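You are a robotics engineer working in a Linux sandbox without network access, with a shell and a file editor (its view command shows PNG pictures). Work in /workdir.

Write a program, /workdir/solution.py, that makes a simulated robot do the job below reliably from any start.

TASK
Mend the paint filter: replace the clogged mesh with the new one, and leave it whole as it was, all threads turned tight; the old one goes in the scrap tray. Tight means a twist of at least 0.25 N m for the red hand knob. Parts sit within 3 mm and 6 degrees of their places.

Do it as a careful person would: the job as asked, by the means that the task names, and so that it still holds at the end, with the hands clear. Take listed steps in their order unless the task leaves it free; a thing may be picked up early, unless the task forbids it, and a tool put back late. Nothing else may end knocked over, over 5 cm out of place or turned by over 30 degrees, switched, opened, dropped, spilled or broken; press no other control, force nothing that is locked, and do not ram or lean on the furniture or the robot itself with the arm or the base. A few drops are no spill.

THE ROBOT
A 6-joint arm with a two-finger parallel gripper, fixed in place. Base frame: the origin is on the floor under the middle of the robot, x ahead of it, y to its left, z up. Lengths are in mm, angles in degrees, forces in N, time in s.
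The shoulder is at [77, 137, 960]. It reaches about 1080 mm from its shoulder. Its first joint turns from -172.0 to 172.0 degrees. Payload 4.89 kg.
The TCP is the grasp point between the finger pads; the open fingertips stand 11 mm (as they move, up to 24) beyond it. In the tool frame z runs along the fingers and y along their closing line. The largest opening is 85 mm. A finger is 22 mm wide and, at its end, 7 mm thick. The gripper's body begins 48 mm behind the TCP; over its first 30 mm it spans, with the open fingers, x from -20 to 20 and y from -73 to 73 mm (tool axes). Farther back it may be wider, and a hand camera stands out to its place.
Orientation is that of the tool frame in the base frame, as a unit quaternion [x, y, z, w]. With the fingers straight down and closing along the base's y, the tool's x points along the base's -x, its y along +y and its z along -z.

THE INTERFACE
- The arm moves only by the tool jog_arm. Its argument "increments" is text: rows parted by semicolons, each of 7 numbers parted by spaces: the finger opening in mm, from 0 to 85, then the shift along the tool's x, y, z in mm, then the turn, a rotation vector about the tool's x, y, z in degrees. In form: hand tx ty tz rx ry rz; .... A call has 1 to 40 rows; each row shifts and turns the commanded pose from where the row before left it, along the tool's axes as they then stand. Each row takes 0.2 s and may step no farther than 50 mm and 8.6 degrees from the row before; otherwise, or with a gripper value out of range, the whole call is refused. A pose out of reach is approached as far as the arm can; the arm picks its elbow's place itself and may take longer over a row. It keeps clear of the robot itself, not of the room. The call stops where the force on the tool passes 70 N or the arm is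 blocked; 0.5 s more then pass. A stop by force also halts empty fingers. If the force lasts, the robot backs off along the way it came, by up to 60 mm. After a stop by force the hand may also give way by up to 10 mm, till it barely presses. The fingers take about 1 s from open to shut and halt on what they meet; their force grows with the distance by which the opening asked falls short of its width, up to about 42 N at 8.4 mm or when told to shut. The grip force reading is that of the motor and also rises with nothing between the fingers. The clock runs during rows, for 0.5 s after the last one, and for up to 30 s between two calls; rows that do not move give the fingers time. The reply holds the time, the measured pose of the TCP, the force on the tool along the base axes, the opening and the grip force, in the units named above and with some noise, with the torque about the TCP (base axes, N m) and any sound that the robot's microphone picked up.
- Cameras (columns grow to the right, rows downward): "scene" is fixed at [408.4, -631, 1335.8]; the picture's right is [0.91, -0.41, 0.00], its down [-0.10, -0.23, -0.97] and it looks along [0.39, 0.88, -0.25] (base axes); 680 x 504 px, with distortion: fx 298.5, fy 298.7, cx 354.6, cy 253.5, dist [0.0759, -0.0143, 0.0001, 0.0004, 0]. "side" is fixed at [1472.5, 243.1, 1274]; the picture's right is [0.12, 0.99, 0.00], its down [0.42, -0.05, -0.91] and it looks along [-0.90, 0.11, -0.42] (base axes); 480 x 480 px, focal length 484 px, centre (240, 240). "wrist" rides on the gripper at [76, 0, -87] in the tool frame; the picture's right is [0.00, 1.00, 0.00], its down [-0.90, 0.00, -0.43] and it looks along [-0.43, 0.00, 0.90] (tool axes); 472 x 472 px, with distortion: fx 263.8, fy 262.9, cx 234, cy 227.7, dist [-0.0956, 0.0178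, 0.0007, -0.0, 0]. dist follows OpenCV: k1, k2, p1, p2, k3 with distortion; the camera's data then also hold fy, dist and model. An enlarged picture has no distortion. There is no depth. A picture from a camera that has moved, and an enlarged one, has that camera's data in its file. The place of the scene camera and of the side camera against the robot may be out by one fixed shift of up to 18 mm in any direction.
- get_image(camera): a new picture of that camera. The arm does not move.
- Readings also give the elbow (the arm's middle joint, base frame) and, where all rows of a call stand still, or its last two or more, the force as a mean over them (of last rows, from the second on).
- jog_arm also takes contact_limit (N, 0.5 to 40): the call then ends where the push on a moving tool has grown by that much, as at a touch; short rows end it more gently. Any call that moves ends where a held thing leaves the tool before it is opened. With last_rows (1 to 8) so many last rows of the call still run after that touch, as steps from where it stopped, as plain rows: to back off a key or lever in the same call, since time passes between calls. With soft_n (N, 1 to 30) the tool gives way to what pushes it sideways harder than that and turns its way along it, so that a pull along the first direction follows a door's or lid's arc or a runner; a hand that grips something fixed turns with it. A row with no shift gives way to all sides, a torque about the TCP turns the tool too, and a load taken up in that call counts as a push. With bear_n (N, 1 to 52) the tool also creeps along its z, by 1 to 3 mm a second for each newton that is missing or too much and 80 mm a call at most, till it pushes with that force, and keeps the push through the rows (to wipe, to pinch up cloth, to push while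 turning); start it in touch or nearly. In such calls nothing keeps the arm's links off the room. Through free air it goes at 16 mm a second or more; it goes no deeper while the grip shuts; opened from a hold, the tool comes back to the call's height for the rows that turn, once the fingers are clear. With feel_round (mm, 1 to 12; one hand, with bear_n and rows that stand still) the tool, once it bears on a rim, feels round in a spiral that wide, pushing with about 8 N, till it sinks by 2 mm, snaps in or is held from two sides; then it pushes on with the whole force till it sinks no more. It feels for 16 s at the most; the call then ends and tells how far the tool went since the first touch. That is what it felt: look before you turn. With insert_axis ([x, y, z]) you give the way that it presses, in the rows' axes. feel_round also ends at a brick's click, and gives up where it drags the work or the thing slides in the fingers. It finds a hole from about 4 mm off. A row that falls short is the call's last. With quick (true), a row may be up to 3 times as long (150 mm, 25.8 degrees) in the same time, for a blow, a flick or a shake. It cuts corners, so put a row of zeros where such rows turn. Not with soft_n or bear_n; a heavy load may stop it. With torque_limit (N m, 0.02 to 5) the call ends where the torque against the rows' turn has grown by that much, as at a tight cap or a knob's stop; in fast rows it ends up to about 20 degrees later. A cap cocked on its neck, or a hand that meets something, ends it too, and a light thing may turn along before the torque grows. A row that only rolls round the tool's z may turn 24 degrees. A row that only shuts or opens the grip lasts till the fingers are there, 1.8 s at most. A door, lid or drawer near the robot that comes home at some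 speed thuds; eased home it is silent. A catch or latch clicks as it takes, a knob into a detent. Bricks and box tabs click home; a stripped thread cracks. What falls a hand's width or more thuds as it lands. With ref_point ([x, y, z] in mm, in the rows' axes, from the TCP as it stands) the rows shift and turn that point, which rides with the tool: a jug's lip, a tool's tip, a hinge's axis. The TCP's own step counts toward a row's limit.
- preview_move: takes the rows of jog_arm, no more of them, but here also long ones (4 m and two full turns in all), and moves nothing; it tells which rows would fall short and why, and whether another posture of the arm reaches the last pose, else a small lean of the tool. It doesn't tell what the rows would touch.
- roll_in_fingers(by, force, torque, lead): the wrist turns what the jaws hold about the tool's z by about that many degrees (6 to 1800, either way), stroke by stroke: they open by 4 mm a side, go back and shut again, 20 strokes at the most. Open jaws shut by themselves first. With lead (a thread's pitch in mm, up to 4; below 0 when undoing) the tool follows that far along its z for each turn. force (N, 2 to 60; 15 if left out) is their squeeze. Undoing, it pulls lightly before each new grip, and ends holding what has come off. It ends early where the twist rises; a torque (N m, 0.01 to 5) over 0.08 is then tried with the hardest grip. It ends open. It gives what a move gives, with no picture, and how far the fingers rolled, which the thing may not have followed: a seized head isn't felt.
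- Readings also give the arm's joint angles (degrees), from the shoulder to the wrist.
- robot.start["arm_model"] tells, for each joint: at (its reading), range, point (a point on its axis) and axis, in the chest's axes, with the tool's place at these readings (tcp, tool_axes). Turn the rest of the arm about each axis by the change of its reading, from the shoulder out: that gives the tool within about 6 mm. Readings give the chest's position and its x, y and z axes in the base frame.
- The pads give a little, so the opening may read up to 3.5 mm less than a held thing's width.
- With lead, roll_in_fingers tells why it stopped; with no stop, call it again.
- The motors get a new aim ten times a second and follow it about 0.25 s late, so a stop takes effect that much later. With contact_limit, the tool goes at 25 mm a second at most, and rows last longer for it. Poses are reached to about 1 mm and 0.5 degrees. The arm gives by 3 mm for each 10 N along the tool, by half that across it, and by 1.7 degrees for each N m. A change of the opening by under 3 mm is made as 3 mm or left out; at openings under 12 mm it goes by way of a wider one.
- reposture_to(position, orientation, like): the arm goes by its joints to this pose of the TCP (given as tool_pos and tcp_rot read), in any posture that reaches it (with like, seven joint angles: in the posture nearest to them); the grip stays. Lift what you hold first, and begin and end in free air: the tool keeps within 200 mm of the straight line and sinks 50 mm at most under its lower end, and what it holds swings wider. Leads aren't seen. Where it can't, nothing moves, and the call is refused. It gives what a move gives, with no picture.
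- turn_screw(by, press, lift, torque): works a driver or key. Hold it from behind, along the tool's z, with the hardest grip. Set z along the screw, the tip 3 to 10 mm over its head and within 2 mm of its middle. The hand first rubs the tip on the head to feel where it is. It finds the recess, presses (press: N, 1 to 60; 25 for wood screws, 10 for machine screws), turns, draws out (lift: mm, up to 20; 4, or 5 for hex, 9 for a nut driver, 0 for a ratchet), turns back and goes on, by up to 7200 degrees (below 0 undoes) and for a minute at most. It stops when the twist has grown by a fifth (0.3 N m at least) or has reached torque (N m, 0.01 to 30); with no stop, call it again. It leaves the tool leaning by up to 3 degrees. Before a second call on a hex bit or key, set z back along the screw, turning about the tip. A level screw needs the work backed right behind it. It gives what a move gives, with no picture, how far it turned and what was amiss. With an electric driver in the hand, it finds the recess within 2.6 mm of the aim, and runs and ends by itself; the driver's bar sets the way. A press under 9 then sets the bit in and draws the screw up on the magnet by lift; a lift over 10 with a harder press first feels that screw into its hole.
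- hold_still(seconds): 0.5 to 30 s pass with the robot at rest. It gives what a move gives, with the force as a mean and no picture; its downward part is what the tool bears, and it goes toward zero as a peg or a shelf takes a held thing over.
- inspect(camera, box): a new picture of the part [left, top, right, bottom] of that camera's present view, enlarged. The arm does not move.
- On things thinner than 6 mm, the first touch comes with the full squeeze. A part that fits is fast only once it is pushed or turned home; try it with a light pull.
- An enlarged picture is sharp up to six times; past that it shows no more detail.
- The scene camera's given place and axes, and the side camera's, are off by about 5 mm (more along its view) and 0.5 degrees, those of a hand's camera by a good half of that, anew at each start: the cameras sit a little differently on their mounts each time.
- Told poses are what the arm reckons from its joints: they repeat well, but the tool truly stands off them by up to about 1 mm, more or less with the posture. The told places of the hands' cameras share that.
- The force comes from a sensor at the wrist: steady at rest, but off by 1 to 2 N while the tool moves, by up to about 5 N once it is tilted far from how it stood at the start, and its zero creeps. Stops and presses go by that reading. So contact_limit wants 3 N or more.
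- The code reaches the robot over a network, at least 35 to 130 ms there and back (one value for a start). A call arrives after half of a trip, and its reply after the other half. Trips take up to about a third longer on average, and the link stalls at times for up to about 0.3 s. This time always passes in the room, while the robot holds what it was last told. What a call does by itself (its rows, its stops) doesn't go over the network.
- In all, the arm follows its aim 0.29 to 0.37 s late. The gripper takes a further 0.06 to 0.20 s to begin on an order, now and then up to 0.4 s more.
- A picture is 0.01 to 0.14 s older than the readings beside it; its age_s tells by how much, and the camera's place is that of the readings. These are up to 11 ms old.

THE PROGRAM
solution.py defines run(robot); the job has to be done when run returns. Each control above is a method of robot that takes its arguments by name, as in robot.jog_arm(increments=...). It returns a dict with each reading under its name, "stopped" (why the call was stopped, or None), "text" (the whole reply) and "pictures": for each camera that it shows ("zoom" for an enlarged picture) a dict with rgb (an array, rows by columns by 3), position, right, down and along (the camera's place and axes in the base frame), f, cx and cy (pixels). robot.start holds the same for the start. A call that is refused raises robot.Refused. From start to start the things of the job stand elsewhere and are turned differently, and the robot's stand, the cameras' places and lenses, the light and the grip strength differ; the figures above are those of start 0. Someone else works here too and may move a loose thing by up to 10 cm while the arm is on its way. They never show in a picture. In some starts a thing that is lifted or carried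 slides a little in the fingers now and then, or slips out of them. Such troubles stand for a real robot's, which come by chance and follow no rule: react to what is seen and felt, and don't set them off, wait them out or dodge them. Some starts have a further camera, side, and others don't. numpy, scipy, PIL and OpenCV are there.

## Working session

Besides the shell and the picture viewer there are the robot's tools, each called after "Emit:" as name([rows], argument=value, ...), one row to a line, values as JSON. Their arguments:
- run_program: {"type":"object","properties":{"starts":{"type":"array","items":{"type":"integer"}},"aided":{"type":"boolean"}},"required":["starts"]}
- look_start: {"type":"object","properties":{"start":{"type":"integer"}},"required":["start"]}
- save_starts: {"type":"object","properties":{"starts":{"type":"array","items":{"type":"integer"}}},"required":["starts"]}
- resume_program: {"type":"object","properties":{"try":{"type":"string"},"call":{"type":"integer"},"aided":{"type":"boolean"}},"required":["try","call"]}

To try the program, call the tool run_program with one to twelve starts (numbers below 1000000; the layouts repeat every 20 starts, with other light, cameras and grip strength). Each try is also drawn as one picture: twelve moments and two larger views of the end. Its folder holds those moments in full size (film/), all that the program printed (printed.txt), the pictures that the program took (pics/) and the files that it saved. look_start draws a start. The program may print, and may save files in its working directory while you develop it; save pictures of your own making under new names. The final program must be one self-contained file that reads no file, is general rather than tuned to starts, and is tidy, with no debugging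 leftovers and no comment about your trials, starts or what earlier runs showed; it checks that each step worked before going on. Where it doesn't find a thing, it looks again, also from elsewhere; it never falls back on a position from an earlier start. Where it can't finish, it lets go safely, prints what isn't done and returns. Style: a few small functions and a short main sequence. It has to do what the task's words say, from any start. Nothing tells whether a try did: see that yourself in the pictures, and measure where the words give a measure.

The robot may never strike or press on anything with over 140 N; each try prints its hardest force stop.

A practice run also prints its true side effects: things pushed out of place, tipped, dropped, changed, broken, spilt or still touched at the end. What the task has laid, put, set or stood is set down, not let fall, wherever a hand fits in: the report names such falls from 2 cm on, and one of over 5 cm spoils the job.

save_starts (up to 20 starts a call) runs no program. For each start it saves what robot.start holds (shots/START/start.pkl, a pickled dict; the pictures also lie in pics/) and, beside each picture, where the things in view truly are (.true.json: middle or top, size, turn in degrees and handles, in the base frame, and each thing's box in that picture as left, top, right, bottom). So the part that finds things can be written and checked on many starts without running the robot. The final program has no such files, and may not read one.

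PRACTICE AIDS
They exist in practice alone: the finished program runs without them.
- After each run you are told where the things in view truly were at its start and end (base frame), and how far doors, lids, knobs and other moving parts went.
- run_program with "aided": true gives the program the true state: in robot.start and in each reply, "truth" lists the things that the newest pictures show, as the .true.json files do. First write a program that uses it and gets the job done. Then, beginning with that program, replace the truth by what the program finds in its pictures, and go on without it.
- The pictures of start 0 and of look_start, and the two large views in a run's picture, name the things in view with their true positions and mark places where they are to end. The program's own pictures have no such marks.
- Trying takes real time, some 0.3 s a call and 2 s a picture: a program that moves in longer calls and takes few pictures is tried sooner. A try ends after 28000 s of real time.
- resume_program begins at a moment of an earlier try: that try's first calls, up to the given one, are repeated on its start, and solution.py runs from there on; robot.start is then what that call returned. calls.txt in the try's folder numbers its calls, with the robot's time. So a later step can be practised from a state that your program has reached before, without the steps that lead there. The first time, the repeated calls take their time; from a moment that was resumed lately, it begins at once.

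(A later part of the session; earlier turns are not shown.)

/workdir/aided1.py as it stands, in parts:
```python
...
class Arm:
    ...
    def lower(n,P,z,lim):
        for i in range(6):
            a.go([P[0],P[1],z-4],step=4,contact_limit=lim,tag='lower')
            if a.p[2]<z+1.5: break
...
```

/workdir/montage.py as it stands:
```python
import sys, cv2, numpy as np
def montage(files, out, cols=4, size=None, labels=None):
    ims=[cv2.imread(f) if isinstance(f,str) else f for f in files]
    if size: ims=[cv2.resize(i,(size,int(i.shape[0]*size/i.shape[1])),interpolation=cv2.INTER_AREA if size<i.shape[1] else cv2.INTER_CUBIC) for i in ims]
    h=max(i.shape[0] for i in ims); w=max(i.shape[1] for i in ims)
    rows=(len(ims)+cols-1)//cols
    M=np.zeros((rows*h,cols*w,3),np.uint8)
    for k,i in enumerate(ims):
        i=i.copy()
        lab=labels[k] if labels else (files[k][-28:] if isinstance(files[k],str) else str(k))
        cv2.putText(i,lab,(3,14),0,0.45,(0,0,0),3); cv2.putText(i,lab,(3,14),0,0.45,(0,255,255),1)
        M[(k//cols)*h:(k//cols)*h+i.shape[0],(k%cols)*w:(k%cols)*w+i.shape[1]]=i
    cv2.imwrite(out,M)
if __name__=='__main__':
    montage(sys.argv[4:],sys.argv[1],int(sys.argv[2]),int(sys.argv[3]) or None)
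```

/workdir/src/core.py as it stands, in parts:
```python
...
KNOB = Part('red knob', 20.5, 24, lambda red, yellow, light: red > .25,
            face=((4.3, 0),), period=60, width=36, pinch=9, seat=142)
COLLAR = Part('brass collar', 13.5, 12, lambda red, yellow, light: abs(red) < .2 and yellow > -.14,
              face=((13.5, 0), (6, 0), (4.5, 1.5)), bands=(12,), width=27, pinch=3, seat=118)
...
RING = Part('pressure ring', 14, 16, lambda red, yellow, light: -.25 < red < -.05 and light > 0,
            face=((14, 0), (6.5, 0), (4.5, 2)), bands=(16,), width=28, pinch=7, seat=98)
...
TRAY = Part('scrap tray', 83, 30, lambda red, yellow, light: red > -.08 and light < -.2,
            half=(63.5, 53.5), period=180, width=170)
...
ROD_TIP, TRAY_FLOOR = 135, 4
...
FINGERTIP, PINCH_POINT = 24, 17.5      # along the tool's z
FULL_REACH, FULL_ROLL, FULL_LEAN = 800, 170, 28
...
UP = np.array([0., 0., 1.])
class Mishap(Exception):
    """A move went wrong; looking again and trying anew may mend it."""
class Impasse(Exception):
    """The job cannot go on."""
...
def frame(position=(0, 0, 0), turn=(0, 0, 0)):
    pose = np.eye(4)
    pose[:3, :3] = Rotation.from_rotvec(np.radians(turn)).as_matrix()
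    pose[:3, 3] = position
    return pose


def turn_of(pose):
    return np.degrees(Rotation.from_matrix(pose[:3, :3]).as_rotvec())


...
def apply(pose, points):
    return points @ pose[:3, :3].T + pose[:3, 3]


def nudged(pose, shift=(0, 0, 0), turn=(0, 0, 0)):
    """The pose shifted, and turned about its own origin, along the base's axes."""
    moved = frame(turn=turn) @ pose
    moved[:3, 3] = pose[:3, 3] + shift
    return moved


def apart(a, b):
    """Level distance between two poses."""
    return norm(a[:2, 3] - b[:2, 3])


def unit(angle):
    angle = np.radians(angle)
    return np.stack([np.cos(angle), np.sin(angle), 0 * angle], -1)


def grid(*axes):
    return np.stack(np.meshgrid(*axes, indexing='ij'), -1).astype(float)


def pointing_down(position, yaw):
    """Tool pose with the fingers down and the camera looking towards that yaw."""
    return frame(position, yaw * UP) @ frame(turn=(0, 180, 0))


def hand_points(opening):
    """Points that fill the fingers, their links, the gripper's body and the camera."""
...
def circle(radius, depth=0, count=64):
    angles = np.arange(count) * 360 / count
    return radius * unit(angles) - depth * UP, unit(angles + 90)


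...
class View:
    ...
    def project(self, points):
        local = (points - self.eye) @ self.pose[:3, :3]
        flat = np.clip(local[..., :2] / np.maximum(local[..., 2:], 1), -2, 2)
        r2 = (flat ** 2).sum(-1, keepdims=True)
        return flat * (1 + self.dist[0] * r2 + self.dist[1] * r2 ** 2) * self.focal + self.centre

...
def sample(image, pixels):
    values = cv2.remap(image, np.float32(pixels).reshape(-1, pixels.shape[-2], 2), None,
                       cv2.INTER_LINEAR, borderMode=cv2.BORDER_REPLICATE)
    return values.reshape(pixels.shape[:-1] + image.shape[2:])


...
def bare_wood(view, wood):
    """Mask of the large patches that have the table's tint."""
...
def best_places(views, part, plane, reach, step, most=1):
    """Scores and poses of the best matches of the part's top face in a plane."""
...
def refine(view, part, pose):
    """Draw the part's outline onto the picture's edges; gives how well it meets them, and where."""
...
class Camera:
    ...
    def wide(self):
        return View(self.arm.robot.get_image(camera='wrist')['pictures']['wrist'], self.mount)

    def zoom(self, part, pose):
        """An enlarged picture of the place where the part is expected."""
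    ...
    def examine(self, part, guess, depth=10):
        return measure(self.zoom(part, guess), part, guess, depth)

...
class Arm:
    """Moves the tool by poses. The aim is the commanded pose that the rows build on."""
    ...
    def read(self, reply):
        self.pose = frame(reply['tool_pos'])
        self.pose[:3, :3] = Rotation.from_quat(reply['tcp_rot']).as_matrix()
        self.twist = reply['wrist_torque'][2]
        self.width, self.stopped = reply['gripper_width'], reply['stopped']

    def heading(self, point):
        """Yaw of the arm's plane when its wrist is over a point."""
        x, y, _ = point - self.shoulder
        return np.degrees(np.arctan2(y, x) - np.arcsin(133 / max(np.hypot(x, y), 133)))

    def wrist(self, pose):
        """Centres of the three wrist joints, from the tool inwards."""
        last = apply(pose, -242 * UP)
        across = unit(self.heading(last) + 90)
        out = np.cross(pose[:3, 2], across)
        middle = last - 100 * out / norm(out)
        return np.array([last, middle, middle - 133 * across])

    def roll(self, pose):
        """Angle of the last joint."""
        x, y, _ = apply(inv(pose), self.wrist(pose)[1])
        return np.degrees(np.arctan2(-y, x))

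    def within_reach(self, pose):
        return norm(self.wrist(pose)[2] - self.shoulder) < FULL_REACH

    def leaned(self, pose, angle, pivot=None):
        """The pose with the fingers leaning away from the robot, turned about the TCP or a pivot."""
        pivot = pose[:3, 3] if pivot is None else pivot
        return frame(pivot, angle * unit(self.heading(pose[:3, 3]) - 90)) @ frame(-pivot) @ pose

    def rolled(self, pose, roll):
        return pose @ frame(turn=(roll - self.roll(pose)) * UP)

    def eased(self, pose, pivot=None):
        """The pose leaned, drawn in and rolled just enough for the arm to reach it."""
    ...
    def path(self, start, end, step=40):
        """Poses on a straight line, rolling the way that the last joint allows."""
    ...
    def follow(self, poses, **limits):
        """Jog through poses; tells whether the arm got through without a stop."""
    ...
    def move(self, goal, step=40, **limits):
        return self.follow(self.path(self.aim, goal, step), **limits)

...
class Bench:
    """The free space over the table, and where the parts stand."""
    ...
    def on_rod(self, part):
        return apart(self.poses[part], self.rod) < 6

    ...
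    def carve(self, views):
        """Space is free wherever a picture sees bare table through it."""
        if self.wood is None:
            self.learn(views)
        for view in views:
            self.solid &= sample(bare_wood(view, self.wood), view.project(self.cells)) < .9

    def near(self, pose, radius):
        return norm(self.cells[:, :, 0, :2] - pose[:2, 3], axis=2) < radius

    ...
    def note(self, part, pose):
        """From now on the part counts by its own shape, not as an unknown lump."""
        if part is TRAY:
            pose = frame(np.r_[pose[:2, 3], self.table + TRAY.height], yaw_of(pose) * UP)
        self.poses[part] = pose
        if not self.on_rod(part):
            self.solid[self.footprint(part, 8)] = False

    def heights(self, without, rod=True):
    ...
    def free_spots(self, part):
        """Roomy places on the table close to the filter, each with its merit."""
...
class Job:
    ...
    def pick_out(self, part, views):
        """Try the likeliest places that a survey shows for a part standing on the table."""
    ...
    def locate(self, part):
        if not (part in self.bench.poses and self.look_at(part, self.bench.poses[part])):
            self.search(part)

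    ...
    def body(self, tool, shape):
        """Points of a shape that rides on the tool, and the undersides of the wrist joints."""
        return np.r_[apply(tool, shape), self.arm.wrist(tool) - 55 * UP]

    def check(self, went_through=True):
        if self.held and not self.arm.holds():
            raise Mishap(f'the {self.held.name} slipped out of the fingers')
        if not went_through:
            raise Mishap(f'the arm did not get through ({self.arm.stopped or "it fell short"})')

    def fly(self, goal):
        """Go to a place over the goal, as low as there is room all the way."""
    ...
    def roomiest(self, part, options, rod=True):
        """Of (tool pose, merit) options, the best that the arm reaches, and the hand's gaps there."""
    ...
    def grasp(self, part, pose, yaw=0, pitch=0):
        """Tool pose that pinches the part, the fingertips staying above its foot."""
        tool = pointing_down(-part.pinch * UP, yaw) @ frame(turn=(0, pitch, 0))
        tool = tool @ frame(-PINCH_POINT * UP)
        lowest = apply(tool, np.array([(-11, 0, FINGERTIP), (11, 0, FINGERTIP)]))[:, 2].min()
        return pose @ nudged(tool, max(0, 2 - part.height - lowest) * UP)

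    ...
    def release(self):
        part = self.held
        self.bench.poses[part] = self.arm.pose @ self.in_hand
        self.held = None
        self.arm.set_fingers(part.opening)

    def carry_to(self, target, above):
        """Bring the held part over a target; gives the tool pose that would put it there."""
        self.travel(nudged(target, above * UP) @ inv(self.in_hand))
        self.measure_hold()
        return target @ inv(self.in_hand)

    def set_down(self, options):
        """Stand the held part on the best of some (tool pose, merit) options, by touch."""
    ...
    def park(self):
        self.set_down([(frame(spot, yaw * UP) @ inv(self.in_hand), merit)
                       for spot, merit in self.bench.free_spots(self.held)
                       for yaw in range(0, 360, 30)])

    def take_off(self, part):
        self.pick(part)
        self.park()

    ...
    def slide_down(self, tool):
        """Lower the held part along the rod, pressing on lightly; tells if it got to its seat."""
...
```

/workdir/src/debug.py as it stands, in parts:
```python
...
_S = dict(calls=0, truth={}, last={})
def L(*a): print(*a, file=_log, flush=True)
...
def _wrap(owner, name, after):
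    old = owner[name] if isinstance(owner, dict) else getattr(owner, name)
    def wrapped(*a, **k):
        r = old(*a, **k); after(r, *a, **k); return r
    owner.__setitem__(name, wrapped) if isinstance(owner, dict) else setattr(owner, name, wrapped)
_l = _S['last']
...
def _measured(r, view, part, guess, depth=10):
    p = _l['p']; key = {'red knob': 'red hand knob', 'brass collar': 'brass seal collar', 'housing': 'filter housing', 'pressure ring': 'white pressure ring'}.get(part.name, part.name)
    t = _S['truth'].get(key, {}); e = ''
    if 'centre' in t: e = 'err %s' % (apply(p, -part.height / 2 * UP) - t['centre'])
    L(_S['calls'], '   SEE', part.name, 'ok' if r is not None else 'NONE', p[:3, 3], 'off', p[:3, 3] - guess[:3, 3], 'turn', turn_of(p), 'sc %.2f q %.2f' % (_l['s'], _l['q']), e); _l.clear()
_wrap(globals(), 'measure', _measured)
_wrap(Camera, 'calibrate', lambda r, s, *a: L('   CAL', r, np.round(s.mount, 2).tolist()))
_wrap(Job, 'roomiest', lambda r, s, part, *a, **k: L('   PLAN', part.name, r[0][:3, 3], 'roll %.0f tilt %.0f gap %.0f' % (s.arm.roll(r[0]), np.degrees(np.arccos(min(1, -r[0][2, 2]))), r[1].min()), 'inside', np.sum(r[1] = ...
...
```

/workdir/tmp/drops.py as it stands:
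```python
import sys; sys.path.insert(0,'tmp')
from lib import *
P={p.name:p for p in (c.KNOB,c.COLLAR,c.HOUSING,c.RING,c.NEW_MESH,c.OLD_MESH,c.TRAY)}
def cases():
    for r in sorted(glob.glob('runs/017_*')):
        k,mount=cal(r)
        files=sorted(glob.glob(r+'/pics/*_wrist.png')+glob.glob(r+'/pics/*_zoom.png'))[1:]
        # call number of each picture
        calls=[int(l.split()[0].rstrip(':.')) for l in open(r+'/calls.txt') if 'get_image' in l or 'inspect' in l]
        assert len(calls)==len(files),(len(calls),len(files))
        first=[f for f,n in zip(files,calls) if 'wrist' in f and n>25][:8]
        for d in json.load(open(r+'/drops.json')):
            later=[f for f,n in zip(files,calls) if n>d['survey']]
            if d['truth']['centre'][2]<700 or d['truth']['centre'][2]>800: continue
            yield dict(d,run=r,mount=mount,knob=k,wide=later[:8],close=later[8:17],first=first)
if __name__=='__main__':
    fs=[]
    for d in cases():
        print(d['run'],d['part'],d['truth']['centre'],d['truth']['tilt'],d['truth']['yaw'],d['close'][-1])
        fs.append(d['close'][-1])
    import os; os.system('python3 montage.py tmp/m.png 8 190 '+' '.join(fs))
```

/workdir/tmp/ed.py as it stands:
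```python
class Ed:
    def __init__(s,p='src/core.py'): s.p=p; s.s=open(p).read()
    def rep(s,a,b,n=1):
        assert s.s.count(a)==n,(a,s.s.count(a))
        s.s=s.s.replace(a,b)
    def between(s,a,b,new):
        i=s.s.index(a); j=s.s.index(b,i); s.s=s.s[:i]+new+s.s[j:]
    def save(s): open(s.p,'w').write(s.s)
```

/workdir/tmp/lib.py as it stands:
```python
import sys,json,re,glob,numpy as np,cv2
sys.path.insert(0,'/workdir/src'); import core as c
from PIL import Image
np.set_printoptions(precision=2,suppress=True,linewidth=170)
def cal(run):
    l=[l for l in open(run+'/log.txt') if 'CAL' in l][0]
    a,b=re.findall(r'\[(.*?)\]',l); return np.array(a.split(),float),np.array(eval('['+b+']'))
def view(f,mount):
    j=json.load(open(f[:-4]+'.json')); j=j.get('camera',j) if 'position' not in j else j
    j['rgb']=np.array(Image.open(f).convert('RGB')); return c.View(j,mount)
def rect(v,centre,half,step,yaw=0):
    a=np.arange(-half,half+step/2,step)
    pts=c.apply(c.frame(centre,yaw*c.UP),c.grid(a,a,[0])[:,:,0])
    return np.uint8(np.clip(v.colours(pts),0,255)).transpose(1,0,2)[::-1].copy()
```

View /workdir/tmp/m.png

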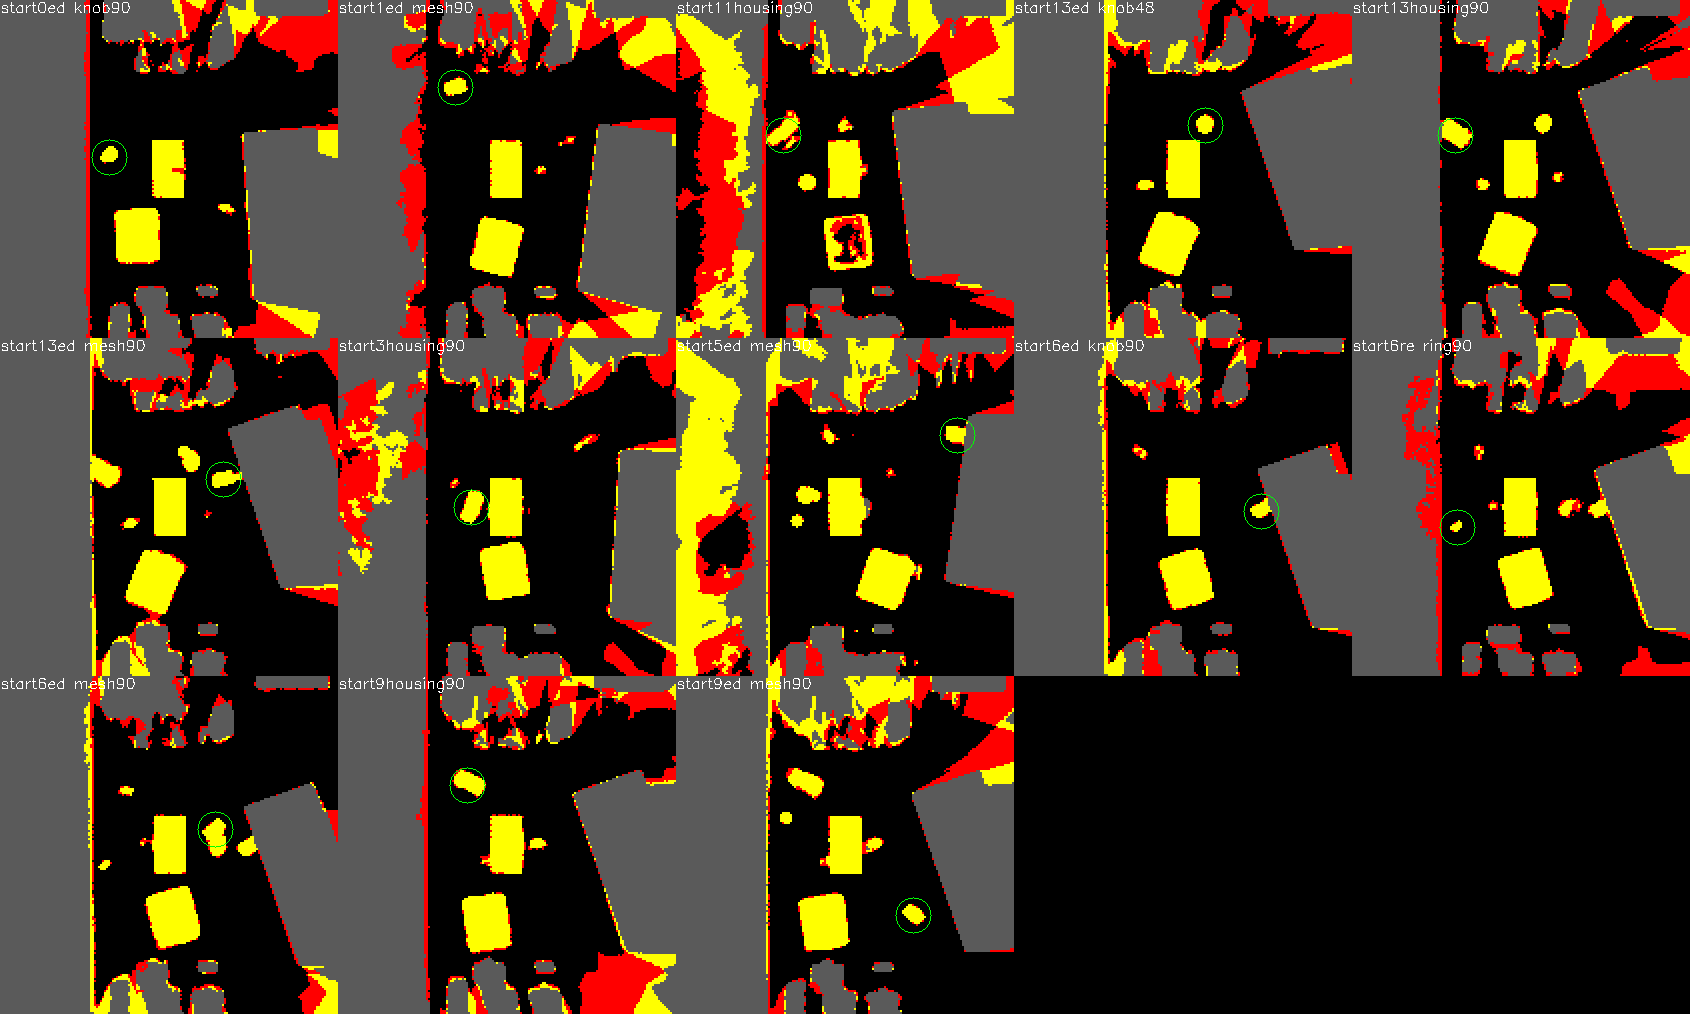

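```bash
cd /workdir && cat > tmp/t12.py <<'E'
import sys,time; sys.path.insert(0,'tmp')
from drops import *
from core import *
RESTS={'red knob':((90,18.3),(48,16))}
def fit(view, part, guesses, depth, reach, step):
    planes=[]
    for guess in guesses:
        sight = guess[:3, 3] - view.eye
        count = int(np.ceil(depth / (.025 * norm(sight))))
        planes += [nudged(guess, .025 * k * sight) for k in range(-count, count + 1)]
    places = sorted((best_places([view], part, plane, reach, step)[0] for plane in planes), key=lambda place: -place[0])
    share, pose = max((refine(view, part, rough) for _, rough in places[:3]), key=lambda fit: fit[0])
    return places[0][0],share,pose
rng=np.random.default_rng(0)
for d in cases():
    t=d['truth']; part=P[d['part']]
    if t['tilt'] in (0,180): continue
    spot=np.array(t['centre'])+8*unit(rng.uniform(0,360)); t0=time.time()
    print(d['run'],part.name,t['tilt'],t['centre'])
    for f in d['close'][:8]:
        v=view(f,d['mount']); e=v.eye-spot; b=np.degrees(np.arctan2(e[1],e[0]))
        gs=[frame(np.r_[spot[:2],735+h],(b+turn)*UP)@frame(turn=(0,tilt,0))@frame(part.height/2*UP) for tilt,h in RESTS.get(part.name,((90,part.radius),)) for turn in range(-20,21,10)]
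        sc,q,p=fit(v,part,gs,10,18,part.radius/30)
        print('   b %4.0f sc %.2f q %.2f'%(b,sc,q),'err',apply(p,-part.height/2*UP)-t['centre'],'tilt %.0f az %.0f'%(np.degrees(np.arccos(p[2,2])),np.degrees(np.arctan2(p[1,2],p[0,2])))) if q>.45 else 0
    print('   time %.0f'%(time.time()-t0))
E
python3 tmp/t12.py
```

```text
runs/017_start0 red knob 90 [626.0, 227.0, 753.0]
   b  121 sc 0.20 q 0.46 err [  7.04 -11.3  -47.25] tilt 38 az 151
   time 13
runs/017_start1 clogged mesh 90 [455.0, 246.0, 750.0]
   time 3
runs/017_start11 housing 90 [475.0, 319.0, 759.0]
   b  139 sc 0.21 q 0.91 err [ 1.26 -0.97 -1.08] tilt 90 az 134
   b  -47 sc 0.27 q 0.51 err [ 1.23 -0.11 -1.63] tilt 90 az -46
   time 2
runs/017_start13 red knob 48 [547.0, 528.0, 751.0]
   b  108 sc 0.46 q 0.89 err [-0.22 -1.06  0.06] tilt 48 az 74
   b   63 sc 0.50 q 0.86 err [ 0.01 -1.7   2.13] tilt 49 az 74
   time 10
runs/017_start13 housing 90 [573.0, 310.0, 759.0]
   b -142 sc 0.24 q 0.93 err [-1.94 -0.65 -1.41] tilt 90 az -128
   b   44 sc 0.27 q 0.63 err [-1.04 -2.27 -1.14] tilt 90 az 52
   time 2
runs/017_start13 clogged mesh 90 [590.0, 609.0, 750.0]
   time 2
runs/017_start3 housing 90 [561.0, 435.0, 759.0]
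   b  -35 sc 0.22 q 0.57 err [-0.54 -0.05 -0.92] tilt 90 az -21
   b -176 sc 0.14 q 0.90 err [ 0.06  0.27 -2.24] tilt 90 az 159
   b  139 sc 0.42 q 0.88 err [-0.44  0.57 -0.8 ] tilt 90 az 159
   time 2
runs/017_start5 clogged mesh 90 [429.0, 803.0, 750.0]
   time 3
runs/017_start6 red knob 90 [520.0, 719.0, 753.0]
   time 11
runs/017_start6 pressure ring 90 [559.0, 365.0, 749.0]
   b   49 sc 0.56 q 0.82 err [ 1.67 -0.64  1.23] tilt 90 az 39
   b -137 sc 0.35 q 0.82 err [ 0.35 -0.82  1.44] tilt 90 az -141
   time 3
runs/017_start6 clogged mesh 90 [471.0, 638.0, 749.0]
   time 4
runs/017_start9 housing 90 [458.0, 277.0, 759.0]
   b -140 sc 0.39 q 0.91 err [ 0.59  2.47 -0.36] tilt 90 az -121
   b  -96 sc 0.20 q 0.90 err [ 0.34  2.69 -0.38] tilt 90 az -121
   time 3
runs/017_start9 clogged mesh 90 [783.0, 546.0, 750.0]
   b -133 sc 0.39 q 0.71 err [-0.27  0.53  3.37] tilt 90 az -132
   time 4
```

```bash
cd /workdir && python3 - <<'E'
import sys,os; sys.path.insert(0,'tmp')
from drops import *
fs=[]
for d in cases():
    if d['truth']['tilt']==90 and (d['part']=='red knob' or (d['part']=='clogged mesh' and d['run'][-2:] in ('t1','13','t9'))): fs+=d['close'][:8]
os.system('python3 montage.py tmp/m.png 8 190 '+' '.join(fs))
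E
```

```text
(no output)
```

View /workdir/tmp/m.png

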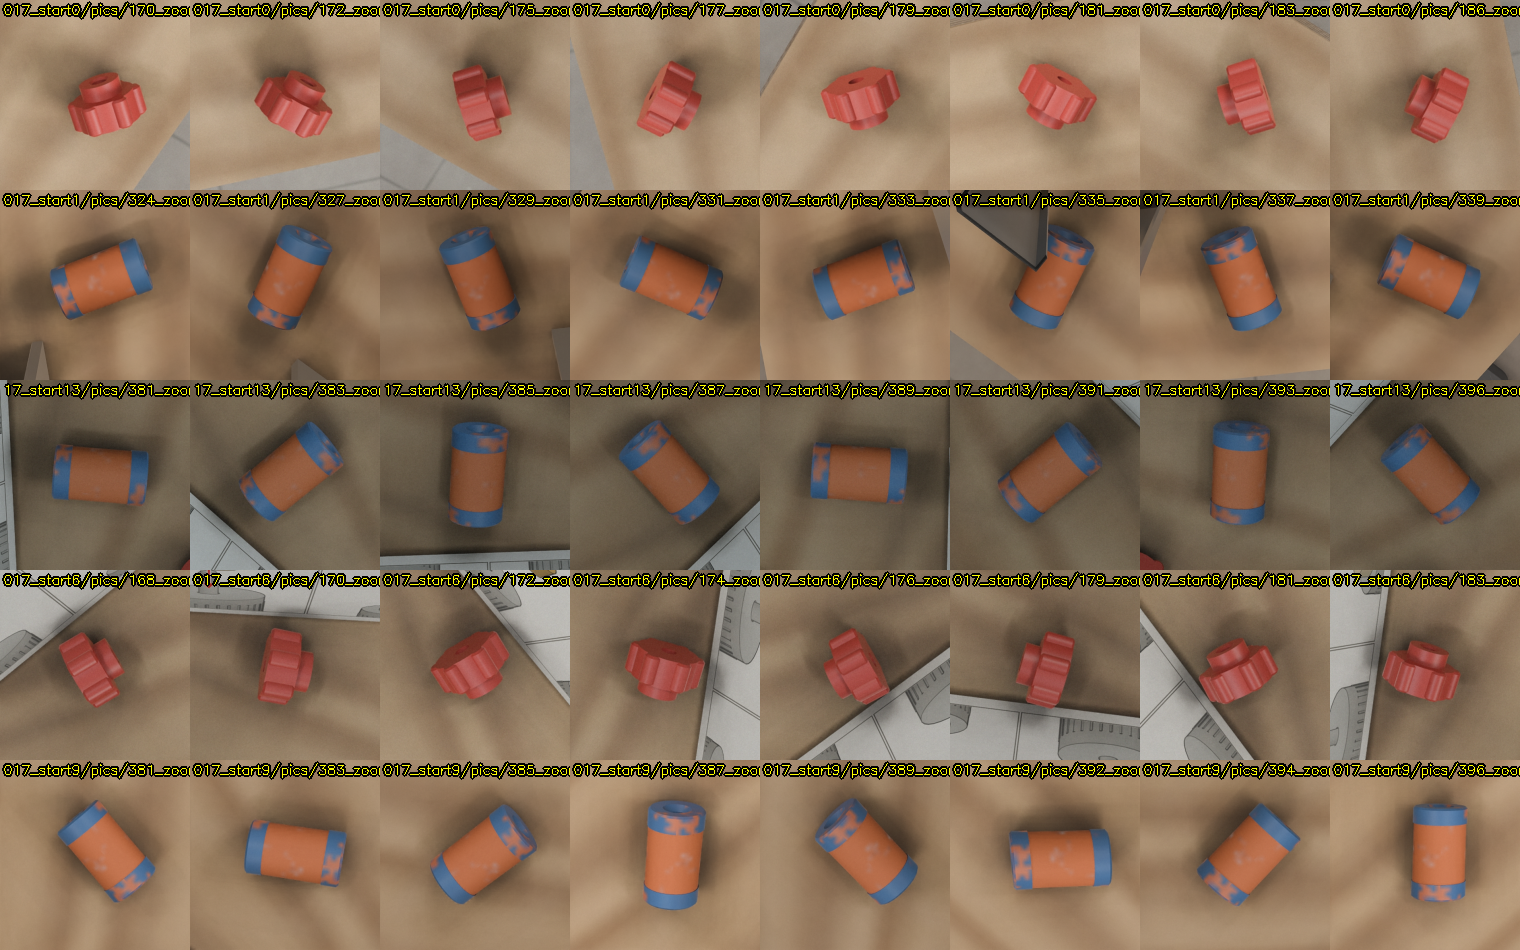

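```bash
cd /workdir && cat > tmp/e3.py <<'E'
import sys; sys.path.insert(0,'tmp')
from ed import Ed
e=Ed()
e.rep("from dataclasses import dataclass, replace\n","from dataclasses import dataclass, replace\nfrom itertools import takewhile\n")
e.rep("from scipy.ndimage import distance_transform_edt","from scipy.ndimage import binary_erosion, binary_opening, distance_transform_edt")
e.rep('''on the rod

    @property''','''on the rod
    topples: tuple = (90,)             # tilts at which it may come to rest after a fall

    @property''')
e.rep("pinch=9, seat=142)","pinch=9, seat=142, topples=(90, 48))")
e.rep("ROD_TIP, TRAY_FLOOR = 135, 4","ROD_TIP, TRAY_FLOOR, KNOB_HEAD = 135, 4, 15")
e.rep('''def yaw_of(pose):
    return np.degrees(np.arctan2(pose[1, 0], pose[0, 0]))
''','''def bearing_of(vector):
    return np.degrees(np.arctan2(vector[1], vector[0]))


def yaw_of(pose):
    return bearing_of(pose[:, 0])


def tilt_of(pose):
    return np.degrees(np.arccos(np.clip(pose[2, 2], -1, 1)))
''')
e.between("def measure(view","class Camera:",'''def best_fit(view, part, guesses, depth, reach):
    """Of the poses near some guesses, the one that suits a picture best: share, score and pose."""
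    places = []
    for guess in guesses:
        sight = guess[:3, 3] - view.eye
        count = int(np.ceil(depth / (.025 * norm(sight))))
        for k in range(-count, count + 1):
            plane = nudged(guess, .025 * k * sight)
            places += best_places([view], part, plane, reach, part.radius * reach / 400)
    places.sort(key=first, reverse=True)
    share, pose = max((refine(view, part, rough) for _, rough in places[:3]), key=first)
    return share, places[0][0], pose


def measure(view, part, guess, depth=10):
    """The part's pose near a guess, or None if the picture does not show it there."""
    share, score, pose = best_fit(view, part, [guess], depth, 10)
    return pose if share > (.5 if score > .22 else .75) else None


''')
e.rep("UP = np.array([0., 0., 1.])\n","UP = np.array([0., 0., 1.])\nfirst = itemgetter(0)\n")
e.rep("from typing import","from operator import itemgetter\nfrom typing import")
e.rep("for first in range(0, len(poses), 40):","for done in range(0, len(poses), 40):")
e.rep("poses[first:first + 40]","poses[done:done + 40]")
e.rep("or first + 40 < len(poses))","or done + 40 < len(poses))")
e.rep("max(rated, key=lambda option: option[0])[1:]","max(rated, key=first)[1:]")
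e.rep('''    def learn(self, views):''','''    def has_toppled(self, part):
        return tilt_of(self.poses[part]) > 25

    def is_upturned(self, part):
        """A knob on its head shows the same rim as one that stands, but lower."""
        return (part is KNOB and not self.has_toppled(part)
                and self.poses[part][2, 3] < self.table + KNOB.height - 1.5)

    def stands(self, part):
        return not (self.has_toppled(part) or self.is_upturned(part))

    def learn(self, views):''')
e.rep('''        for view in views:
            self.solid &= sample(bare_wood(view, self.wood), view.project(self.cells)) < .9
''','''        self.solid &= self.hidden(self.cells, views)

    def hidden(self, points, views):
        return np.all([sample(bare_wood(view, self.wood), view.project(points)) < .9
                       for view in views], 0)

    def new_lumps(self, views, centre):
        """Where small things hide the table though nothing is known there, largest first."""
        fresh = binary_erosion(self.heights(None) == self.table) & self.near(centre, 260)
        fresh = binary_opening(fresh & self.hidden(self.cells[:, :, 2], views), np.ones((2, 2)))
        count, labels = cv2.connectedComponents(np.uint8(fresh))
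        lumps = sorted((self.cells[labels == k, 0] for k in range(1, count)), key=len)
        return [lump.mean(0) for lump in lumps[::-1] if len(lump) < 250]
''')
e.rep('''        room = distance_transform_edt(self.heights(part) == self.table) * self.CELL
''','''        room = distance_transform_edt(self.heights(part) == self.table) * self.CELL
        room *= self.near(self.rod, 200)
''')
e.rep("arm.within_reach(self.grasp(KNOB, knob)):","arm.within_reach(pointing_down(knob[:3, 3], 0)):")
e.between("    def survey(self","    def pick_out(",'''    def all_round(self, point):
        """Eight yaws for the hand over a point, in an order that the wrist can follow."""
        sense = -1 if self.arm.roll(self.arm.aim) < 0 else 1
        return self.arm.heading(point) + sense * np.linspace(-157, 157, 8)

    def survey(self, centre):
        """Picture the table from all round a place, and map its free space."""
        above, views = np.r_[centre[:2], self.bench.table + 360], []
        for k, yaw in enumerate(self.all_round(above)):
            self.fly(self.arm.eased(pointing_down(above - (150, 30)[k % 2] * unit(yaw), yaw)))
            views.append(self.camera.wide())
        self.bench.carve(views)
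        return views

    def stoop(self, point, yaw):
        """Bring the camera down, as far as there is room, to look at a point from the side."""
        arm = self.arm
        goal = arm.eased(pointing_down(point + 65 * UP - 90 * unit(yaw), yaw), point)
        self.fly(goal)
        self.check(arm.follow(list(takewhile(self.room_test(), arm.path(arm.aim, goal, 20)))))

    def look_at(self, part, guess):
        """Examine a place where the part's top face would be; tells whether it is there."""
        arm, point = self.arm, guess[:3, 3]
        if tilt_of(guess) > 25:
            self.stoop(point, bearing_of(-guess[:, 2]))
        else:
            yaw = yaw_of(arm.aim) + 180
            spot = point + (30 + 2 * part.radius) * UP + (part.radius - 14) * unit(yaw)
            self.fly(arm.eased(pointing_down(spot, yaw), point))
        pose = self.camera.examine(part, guess)
        if pose is not None:
            self.bench.note(part, pose)
        return pose is not None

    def look_round(self, part, spot):
        """Seek, from all sides, the top face of a part that may be lying at a spot."""
        middle, fits = np.r_[spot[:2], self.bench.table + part.radius], []
        top = frame(part.height / 2 * UP)
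        for yaw in self.all_round(middle):
            self.stoop(middle, yaw)
            view = self.camera.zoom(part, frame(middle) @ top)
            guesses = [frame(middle, tilt * unit(bearing_of(view.eye - middle) + turn)) @ top
                       for tilt in part.topples for turn in range(70, 111, 10)]
            fits.append(best_fit(view, part, guesses, 12, 16))
        share, _, pose = max(fits, key=first)
        return share > .5 and self.look_at(part, pose)

''')
e.between("        afield = [bench.rod","    def locate(",'''        for centre in [last] + [nudged(bench.rod, 200 * unit(yaw)) for yaw in (0, 120, 240)]:
            views = self.survey(centre[:3, 3])
            if self.pick_out(part, views):
                return
            spots = bench.new_lumps(views, centre)[:2] + [last[:3, 3]] * (centre is last)
            if part.seat and any(self.look_round(part, spot) for spot in spots):
                return
        raise Impasse(f'the {part.name} is not to be found on the table')

''')
e.between("    def body(self","    def check(",'''    def body(self, tool, shape):
        """Points of a shape that rides on the tool, and round the undersides of the wrist joints."""
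        underside = np.r_[circle(45, 30, 6)[0], [-55 * UP]]
        return np.r_[apply(tool, shape), (self.arm.wrist(tool)[:, None] + underside).reshape(-1, 3)]

    def room_test(self):
        """A function that tells whether the hand, with what it holds, has room at a tool pose."""
        clearance = self.bench.clearance(self.held)
        shape = hand_points(max(self.arm.opening, self.arm.width))
        if self.held:
            shape = np.r_[shape, apply(self.in_hand, circle(self.held.radius, self.held.height)[0])]
        return lambda tool: clearance(self.body(tool, shape)).min() >= 20

''')
e.between("        arm, clearance = self.arm, self.bench.clearance(self.held)\n        shape = hand","        for level in max(","        arm, has_room = self.arm, self.room_test()\n")
e.rep("if all(clearance(self.body(tool, shape)).min() >= 20 for tool in [start] + way):","if all(map(has_room, [start] + way)):")
e.between("    def grasp(self","    def sight(",'''    def grasp(self, part, pose, yaw=0, pitch=0):
        """Tool pose that pinches the part, the fingertips staying above its foot and the table."""
        def lifted(tool, floor):
            tips = apply(tool, np.array([(-11, 0, FINGERTIP), (11, 0, FINGERTIP)]))
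            return nudged(tool, max(0, floor + 2 - tips[:, 2].min()) * UP)
        tool = pointing_down(-part.pinch * UP, yaw) @ frame(turn=(0, pitch, 0))
        return lifted(pose @ lifted(tool @ frame(-PINCH_POINT * UP), -part.height), self.bench.table)

    def plan_grasp(self, part):
        """A fallen part is taken aslant, so that a quarter turn of the hand will right it."""
        arm, bench, pose = self.arm, self.bench, self.bench.poses[part]
        yaws, pitches = np.arange(0, 360, part.period or 15), (0, -12, 12, -24, 24, -36, 36)
        if bench.on_rod(part):
            pitches = [0]
        elif bench.is_upturned(part):
            pitches = [50]
        elif bench.has_toppled(part):
            yaws, pitches = [bearing_of(pose[2])], tilt_of(pose) - np.array([40, 20, 0])
        options = [(self.grasp(part, pose, yaw, pitch), -.4 * abs(pitch))
                   for pitch in pitches for yaw in yaws]
        if len(yaws) == 1:
            options = [(arm.rolled(tool, np.clip(arm.roll(tool), 1 - FULL_ROLL, FULL_ROLL - 1)), merit)
                       for tool, merit in options]
        return self.roomiest(part, options, rod=not bench.on_rod(part))

''')
e.rep("        if abs(self.arm.width - part.width) > 4:","        if not part.width - 4 < self.arm.width < 2 * part.radius + 4:")
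e.between("    def park(self","    def take_off(",'''    def park(self):
        """Stand the held part on the table, or lay it there if that is all the hold allows."""
        part, bench = self.held, self.bench
        upturned, rest = bench.is_upturned(part), frame()
        if upturned or tilt_of(self.in_hand) < 120:
            rest = (frame((part.radius - part.height) * UP, (0, -90, 0))
                    @ frame(part.height / 2 * UP, -bearing_of(-self.in_hand[2]) * UP))
        self.set_down([(frame(spot, yaw * UP) @ rest @ inv(self.in_hand), merit)
                       for spot, merit in bench.free_spots(part) for yaw in range(0, 360, 30)])
        if upturned:
            bench.poses[part] = bench.poses[part] @ frame(-KNOB_HEAD * UP, (180, 0, 0))

''')
e.rep("        return not self.bench.on_rod(part)\n","        return self.bench.stands(part) and not self.bench.on_rod(part)\n")
e.rep("        place = apply(inv(self.bench.poses[TRAY]), self.bench.poses[part][:3, 3])\n","        place = apply(inv(self.bench.poses[TRAY]) @ self.bench.poses[part], -part.height / 2 * UP)\n")
e.rep("                action(part)\n","                (action if self.bench.stands(part) else self.take_off)(part)\n")
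e.rep("TRIES = 5","TRIES = 8")
e.save()
E
python3 tmp/e3.py; cat > src/exp_drop.py <<'E'

_set_down = Job.set_down
_dropped = set()
def _clumsy(self, options):
    arm, part = self.arm, self.held
    rng = np.random.default_rng(int(abs(self.bench.rod[0, 3] * 1000)) + len(_dropped))
    if part in _dropped or part is COLLAR or (part is RING and rng.random() < .5): return _set_down(self, options)
    _dropped.add(part)
    tool = self.carry_to(self.roomiest(part, options)[0] @ self.in_hand, 45)
    top = tool @ self.in_hand
    away = bearing_of(top[:3, 3] - self.bench.rod[:3, 3])
    a = rng.uniform(38, 48) if part is not KNOB else rng.uniform(40, 50)
    b = rng.uniform(0, 360) if part is KNOB else away + rng.choice([90, -90]) + rng.uniform(-25, 25)
    arm.move(arm.eased(nudged(arm.aim, (rng.uniform(-20, 40) if part is KNOB else -15) * UP, a * unit(b))))
    self.release(); arm.robot.hold_still(seconds=3)
    raise Mishap('TEST DROP ' + part.name)
Job.set_down = _clumsy
E
python3 - <<'E'
s=open('/workdir/src/debug.py').read()
s=s.replace("'turn', turn_of(p), 'sc","'tilt %.0f/%s az %.0f yaw %.0f' % (tilt_of(p), t.get('tilt'), bearing_of(p[:, 2]), yaw_of(p)), 'sc")
s=s.replace("_wrap(Camera, 'calibrate'","""def _fitted(r, view, part, guesses, *a):
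    if len(guesses) > 1:
        L(_S['calls'], '   FIT', part.name, 'q %.2f sc %.2f' % r[:2], r[2][:3, 3], 'tilt %.0f az %.0f' % (tilt_of(r[2]), bearing_of(r[2][:, 2]))); _l.clear()
_wrap(globals(), 'best_fit', _fitted)
_wrap(Bench, 'new_lumps', lambda r, s, *a: L('   LUMPS', [x[:2].round().tolist() for x in r], 'truth', [(k, t.get('centre'), t.get('tilt')) for k, t in _S['truth'].items() if t.get('tilt')]))
_wrap(Camera, 'calibrate'""")
open('/workdir/src/debug.py','w').write(s)
E
cat src/core.py src/exp_drop.py src/debug.py > solution.py; python3 -c "import ast;ast.parse(open('solution.py').read())"; python3 -m pyflakes src/core.py 2>/dev/null; cat > tmp/t13.py <<'E'
import sys,time; sys.path.insert(0,'tmp')
from drops import *
from core import *
import types
# offline dry run of the planning for fallen parts
class R:
    start={'chest position':[0,0,960],'tool_pos':[555,73,1070],'tcp_rot':[0,1,0,0],'wrist_torque':[0,0,0],'gripper_width':85,'stopped':None}
rng=np.random.default_rng(1)
for d in cases():
    t=d['truth']; part=P[d['part']]
    if t['tilt']==0 or (t['tilt']==180 and part is not KNOB): continue
    job=Job.__new__(Job); job.arm=Arm(R()); job.held=None
    b=job.bench=Bench(frame(d['knob'])); b.carve([view(f,d['mount']) for f in d['first']])
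    views=[view(f,d['mount']) for f in d['wide']]; b.carve(views); b.poses.pop(part)
    lumps=b.new_lumps(views,frame(d['spot']))
    pose=frame(t['centre'],t['tilt']*unit(rng.uniform(0,360)))@frame(part.height/2*UP) if t['tilt']<180 else frame(np.add(t['centre'],(0,0,3)))
    b.note(part,pose)
    tool,gaps=job.plan_grasp(part)
    job.held,job.in_hand=part,inv(tool)@pose
    res=[]; job.set_down=lambda o:res.append(job.roomiest(part,o))
    up=b.is_upturned(part); job.park(); t2,g2=res[0]; end=t2@job.in_hand
    print(d['run'][9:],part.name,t['tilt'],up,'lumps',[round(norm(l[:2]-t['centre'][:2])) for l in lumps],'| tool tilt %.0f alpha %.0f gap %.0f | set tilt %.0f part tilt %.0f z %.0f gap %.0f roll %.0f'%(180-tilt_of(tool),180-tilt_of(job.in_hand),gaps.min(),180-tilt_of(t2),tilt_of(end),end[2,3]-b.table,g2.min(),job.arm.roll(t2)))
E
python3 tmp/t13.py
```

```text
start0 red knob 90 False lumps [3] | tool tilt 20 alpha 70 gap 5 | set tilt 20 part tilt 90 z 20 gap 34 roll -63
start1 clogged mesh 90 False lumps [2, 296] | tool tilt 0 alpha 90 gap 0 | set tilt 0 part tilt 90 z 15 gap 28 roll 60
start11 red knob 180 True lumps [221, 249, 0, 216] | tool tilt 50 alpha 50 gap 0 | set tilt 40 part tilt 90 z 20 gap 29 roll -166
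start11 housing 90 False lumps [9, 146, 335, 134, 113, 29, 54] | tool tilt 20 alpha 70 gap 5 | set tilt 20 part tilt 90 z 24 gap 32 roll 118
start13 red knob 48 False lumps [1] | tool tilt 0 alpha 48 gap 11 | set tilt 48 part tilt 0 z 24 gap 11 roll -23
start13 housing 90 False lumps [4, 222, 276] | tool tilt 20 alpha 70 gap 0 | set tilt 20 part tilt 90 z 24 gap 28 roll 25
start13 clogged mesh 90 False lumps [99, 4, 267] | tool tilt 0 alpha 90 gap 0 | set tilt 0 part tilt 90 z 15 gap 34 roll -24
start3 housing 90 False lumps [4] | tool tilt 0 alpha 90 gap 18 | set tilt 0 part tilt 90 z 24 gap 30 roll -2
start5 clogged mesh 90 False lumps [401, 452] | tool tilt 0 alpha 90 gap 0 | set tilt 0 part tilt 90 z 15 gap 35 roll 33
start6 red knob 90 False lumps [3] | tool tilt 0 alpha 90 gap 0 | set tilt 0 part tilt 90 z 20 gap 31 roll 12
start6 pressure ring 90 False lumps [277, 3, 103] | tool tilt 0 alpha 90 gap 0 | set tilt 0 part tilt 90 z 14 gap 34 roll 76
start6 clogged mesh 90 False lumps [21, 94] | tool tilt 0 alpha 90 gap 20 | set tilt 0 part tilt 90 z 15 gap 30 roll 77
start9 red knob 180 True lumps [] | tool tilt 50 alpha 50 gap 0 | set tilt 40 part tilt 90 z 20 gap 22 roll -137
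start9 housing 90 False lumps [7] | tool tilt 0 alpha 90 gap 5 | set tilt 0 part tilt 90 z 24 gap 30 roll 13Traceback (most recent call last):
  File "/workdir/tmp/t13.py", line 18, in <module>
    tool,gaps=job.plan_grasp(part)
              ~~~~~~~~~~~~~~^^^^^^
  File "/workdir/src/core.py", line 826, in plan_grasp
    return self.roomiest(part, options, rod=not bench.on_rod(part))
           ~~~~~~~~~~~~~^^^^^^^^^^^^^^^^^^^^^^^^^^^^^^^^^^^^^^^^^^^
  File "/workdir/src/core.py", line 798, in roomiest
    raise Impasse(f'the place for the {part.name} is out of reach')
core.Impasse: the place for the clogged mesh is out of reach
```

```bash
cd /workdir && cat > tmp/e4.py <<'E'
import sys; sys.path.insert(0,'tmp')
from ed import Ed
e=Ed()
e.between("    def new_lumps(self","    def near(self",'''    def new_lumps(self, part, views, centre):
        """Where something of the part's size hides the table unaccountably, nearest first."""
        fresh = binary_erosion(self.heights(None) == self.table) & self.near(centre, 260)
        fresh = binary_opening(fresh & self.hidden(self.cells[:, :, 2], views), np.ones((2, 2)))
        count, labels = cv2.connectedComponents(np.uint8(fresh))
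        size = 2 * part.radius * part.height / self.CELL ** 2
        lumps = (self.cells[labels == k, 0] for k in range(1, count))
        return sorted((lump.mean(0) for lump in lumps if .3 * size < len(lump) < 4 * size),
                      key=lambda spot: apart(frame(spot), centre))

''')
e.rep("bench.new_lumps(views, centre)[:2]","bench.new_lumps(part, views, centre)[:3]")
e.between("    def free_spots(self","\n\n# ---------------------------------------------------------------- the work",'''    def free_spots(self, part):
        """Poses for the part on roomy places close to the filter, each with its merit."""
        room = distance_transform_edt(self.heights(part) == self.table) * self.CELL
        room *= self.near(self.rod, 200)
        spots, room = self.cells[::3, ::3, 0].reshape(-1, 3), room[::3, ::3].ravel()
        merit = np.minimum(room, 65) - .1 * norm(spots - self.rod[:3, 3], axis=1)
        return [(frame(np.r_[spots[k, :2], self.table + part.height], yaw * UP), merit[k])
                for k in np.argsort(-merit)[:40] if room[k] > part.radius + 10
                for yaw in range(0, 360, 30)]
''')
e.between("    def plan_grasp(self","    def sight(",'''    def ways_to_take(self, part):
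        """Tool poses for a part, each with its merit.

        A fallen part is best taken aslant, so that a quarter turn of the hand rights it.
        """
        arm, bench, pose = self.arm, self.bench, self.bench.poses[part]
        if bench.has_toppled(part):
            ways = []
            for pitch in tilt_of(pose) - np.array([90 - ASLANT, 20, 0]):
                tool = self.grasp(part, pose, bearing_of(pose[2]), pitch)
                roll = np.clip(arm.roll(tool), 1 - FULL_ROLL, FULL_ROLL - 1)
                ways.append((arm.rolled(tool, roll), 25 * (pitch < ASLANT + 8) - .1 * pitch))
            return ways
        pitches = ([0] if bench.on_rod(part) else [ASLANT] if bench.is_upturned(part)
                   else range(-36, 37, 12))
        return [(self.grasp(part, pose, yaw, pitch), -.4 * abs(pitch))
                for pitch in pitches for yaw in np.arange(0, 360, part.period or 15)]

    def plan_grasp(self, part):
        return self.roomiest(part, self.ways_to_take(part), rod=not self.bench.on_rod(part))

''')
e.rep("TRIES = 8","ASLANT = 50                            # pitch of the hold that rights a fallen part\nTRIES = 8")
e.between("    def set_down(self","        if arm.move(nudged(tool, 5",'''    def best_place(self, places, hold, rod=True):
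        """Of (pose, merit) places for the held part, the best for a hand that has this hold."""
        options = [(place @ inv(hold), merit) for place, merit in places]
        return self.roomiest(self.held, options, rod)[0] @ hold

    def set_down(self, target):
        """Put the held part down by touch."""
        arm, tool = self.arm, self.carry_to(target, 25)
''')
e.between("    def park(self","    def take_off(",'''    def lay_down(self):
        """Lay the held part on its side, where there is room to take it aslant."""
        part, bench = self.held, self.bench
        pose, uphill = bench.poses[part], bearing_of(-self.in_hand[2])
        lying = (frame((part.radius - part.height) * UP, (0, -90, 0))
                 @ frame(part.height / 2 * UP, -uphill * UP))
        places = [(spot @ lying, merit) for spot, merit in bench.free_spots(part)]
        flip = frame(-KNOB_HEAD * UP, (180, 0, 0)) if bench.is_upturned(part) else frame()
        self.set_down(self.best_place(places, inv(self.grasp(part, pose, uphill, ASLANT)) @ pose))
        bench.poses[part] = bench.poses[part] @ flip

    def park(self):
        """Stand the held part on the table, or lay it there if that is all the hold allows."""
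        if self.bench.is_upturned(self.held) or 180 - tilt_of(self.in_hand) > ASLANT + 12:
            self.lay_down()
        else:
            self.set_down(self.best_place(self.bench.free_spots(self.held), self.in_hand))

''')
e.between("        places = grid((-25","    def slide_down(",'''        places = [(self.arm.leaned(frame(apply(floor, spot), yaw * UP), lean),
                   -.1 * norm(spot) - 2 * lean)
                  for spot in grid((-25, 0, 25), (-15, 0, 15), [0]).reshape(-1, 3)
                  for yaw in range(0, 360, 30) for lean in (0, 7, 14, 21)]
        self.set_down(self.best_place(places, self.in_hand))

''')
e.between("        options = [(nudged(seat, turn","        for aside in",'''        places = [(nudged(seat, turn=yaw * UP), 0) for yaw in np.arange(0, 360, part.period or 15)]
        target = self.best_place(places, self.in_hand, rod=False)
''')
e.save()
E
python3 tmp/e4.py; sed -i 's/def _clumsy(self, options)/def _clumsy(self, target)/; s/_set_down(self, options)/_set_down(self, target)/; s/self.roomiest(part, options)\[0\] @ self.in_hand, 45/target, 45/' src/exp_drop.py
sed -i "s/b.new_lumps(views,/b.new_lumps(part,views,/; s/job.set_down=lambda o:res.append(job.roomiest(part,o))/job.set_down=lambda o:res.append(job.roomiest(part,[(o@inv(job.in_hand),0)]))/" tmp/t13.py; python3 tmp/t13.py 2>&1 | tail -22; cat src/core.py src/exp_drop.py src/debug.py > solution.py
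```

```text
start11 red knob 180 True lumps [0, 216, 249] | tool tilt 50 alpha 50 gap 0 | set tilt 40 part tilt 90 z 20 gap 29 roll -166
start11 housing 90 False lumps [134, 9, 146, 335] | tool tilt 20 alpha 70 gap 5 | set tilt 20 part tilt 90 z 24 gap 20 roll -161
start13 red knob 48 False lumps [1] | tool tilt 0 alpha 48 gap 11 | set tilt 48 part tilt 0 z 24 gap 11 roll -23
start13 housing 90 False lumps [4, 222] | tool tilt 40 alpha 50 gap 0 | set tilt 50 part tilt 0 z 74 gap 14 roll 7
start13 clogged mesh 90 False lumps [4, 99, 267] | tool tilt 0 alpha 90 gap 0 | set tilt 0 part tilt 90 z 15 gap 32 roll 34
start3 housing 90 False lumps [4] | tool tilt 0 alpha 90 gap 18 | set tilt 0 part tilt 90 z 24 gap 20 roll 71
start5 clogged mesh 90 False lumps [401, 452] | tool tilt 0 alpha 90 gap 0 | set tilt 0 part tilt 90 z 15 gap 29 roll 59
start6 red knob 90 False lumps [3] | tool tilt 0 alpha 90 gap 0 | set tilt 0 part tilt 90 z 20 gap 25 roll -134
start6 pressure ring 90 False lumps [3, 103, 277] | tool tilt 0 alpha 90 gap 0 | set tilt 0 part tilt 90 z 14 gap 21 roll -134
start6 clogged mesh 90 False lumps [21, 94] | tool tilt 40 alpha 50 gap 0 | set tilt 50 part tilt 0 z 50 gap 21 roll -2
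start9 red knob 180 True lumps [] | tool tilt 50 alpha 50 gap 0 | set tilt 40 part tilt 90 z 20 gap 22 roll -137
start9 housing 90 False lumps [7] | tool tilt 40 alpha 50 gap 0 | set tilt 50 part tilt 0 z 74 gap 21 roll -59
Traceback (most recent call last):
  File "/workdir/tmp/t13.py", line 18, in <module>
    tool,gaps=job.plan_grasp(part)
              ~~~~~~~~~~~~~~^^^^^^
  File "/workdir/src/core.py", line 834, in plan_grasp
    return self.roomiest(part, self.ways_to_take(part), rod=not self.bench.on_rod(part))
           ~~~~~~~~~~~~~^^^^^^^^^^^^^^^^^^^^^^^^^^^^^^^^^^^^^^^^^^^^^^^^^^^^^^^^^^^^^^^^
  File "/workdir/src/core.py", line 802, in roomiest
    raise Impasse(f'the place for the {part.name} is out of reach')
core.Impasse: the place for the clogged mesh is out of reach
```

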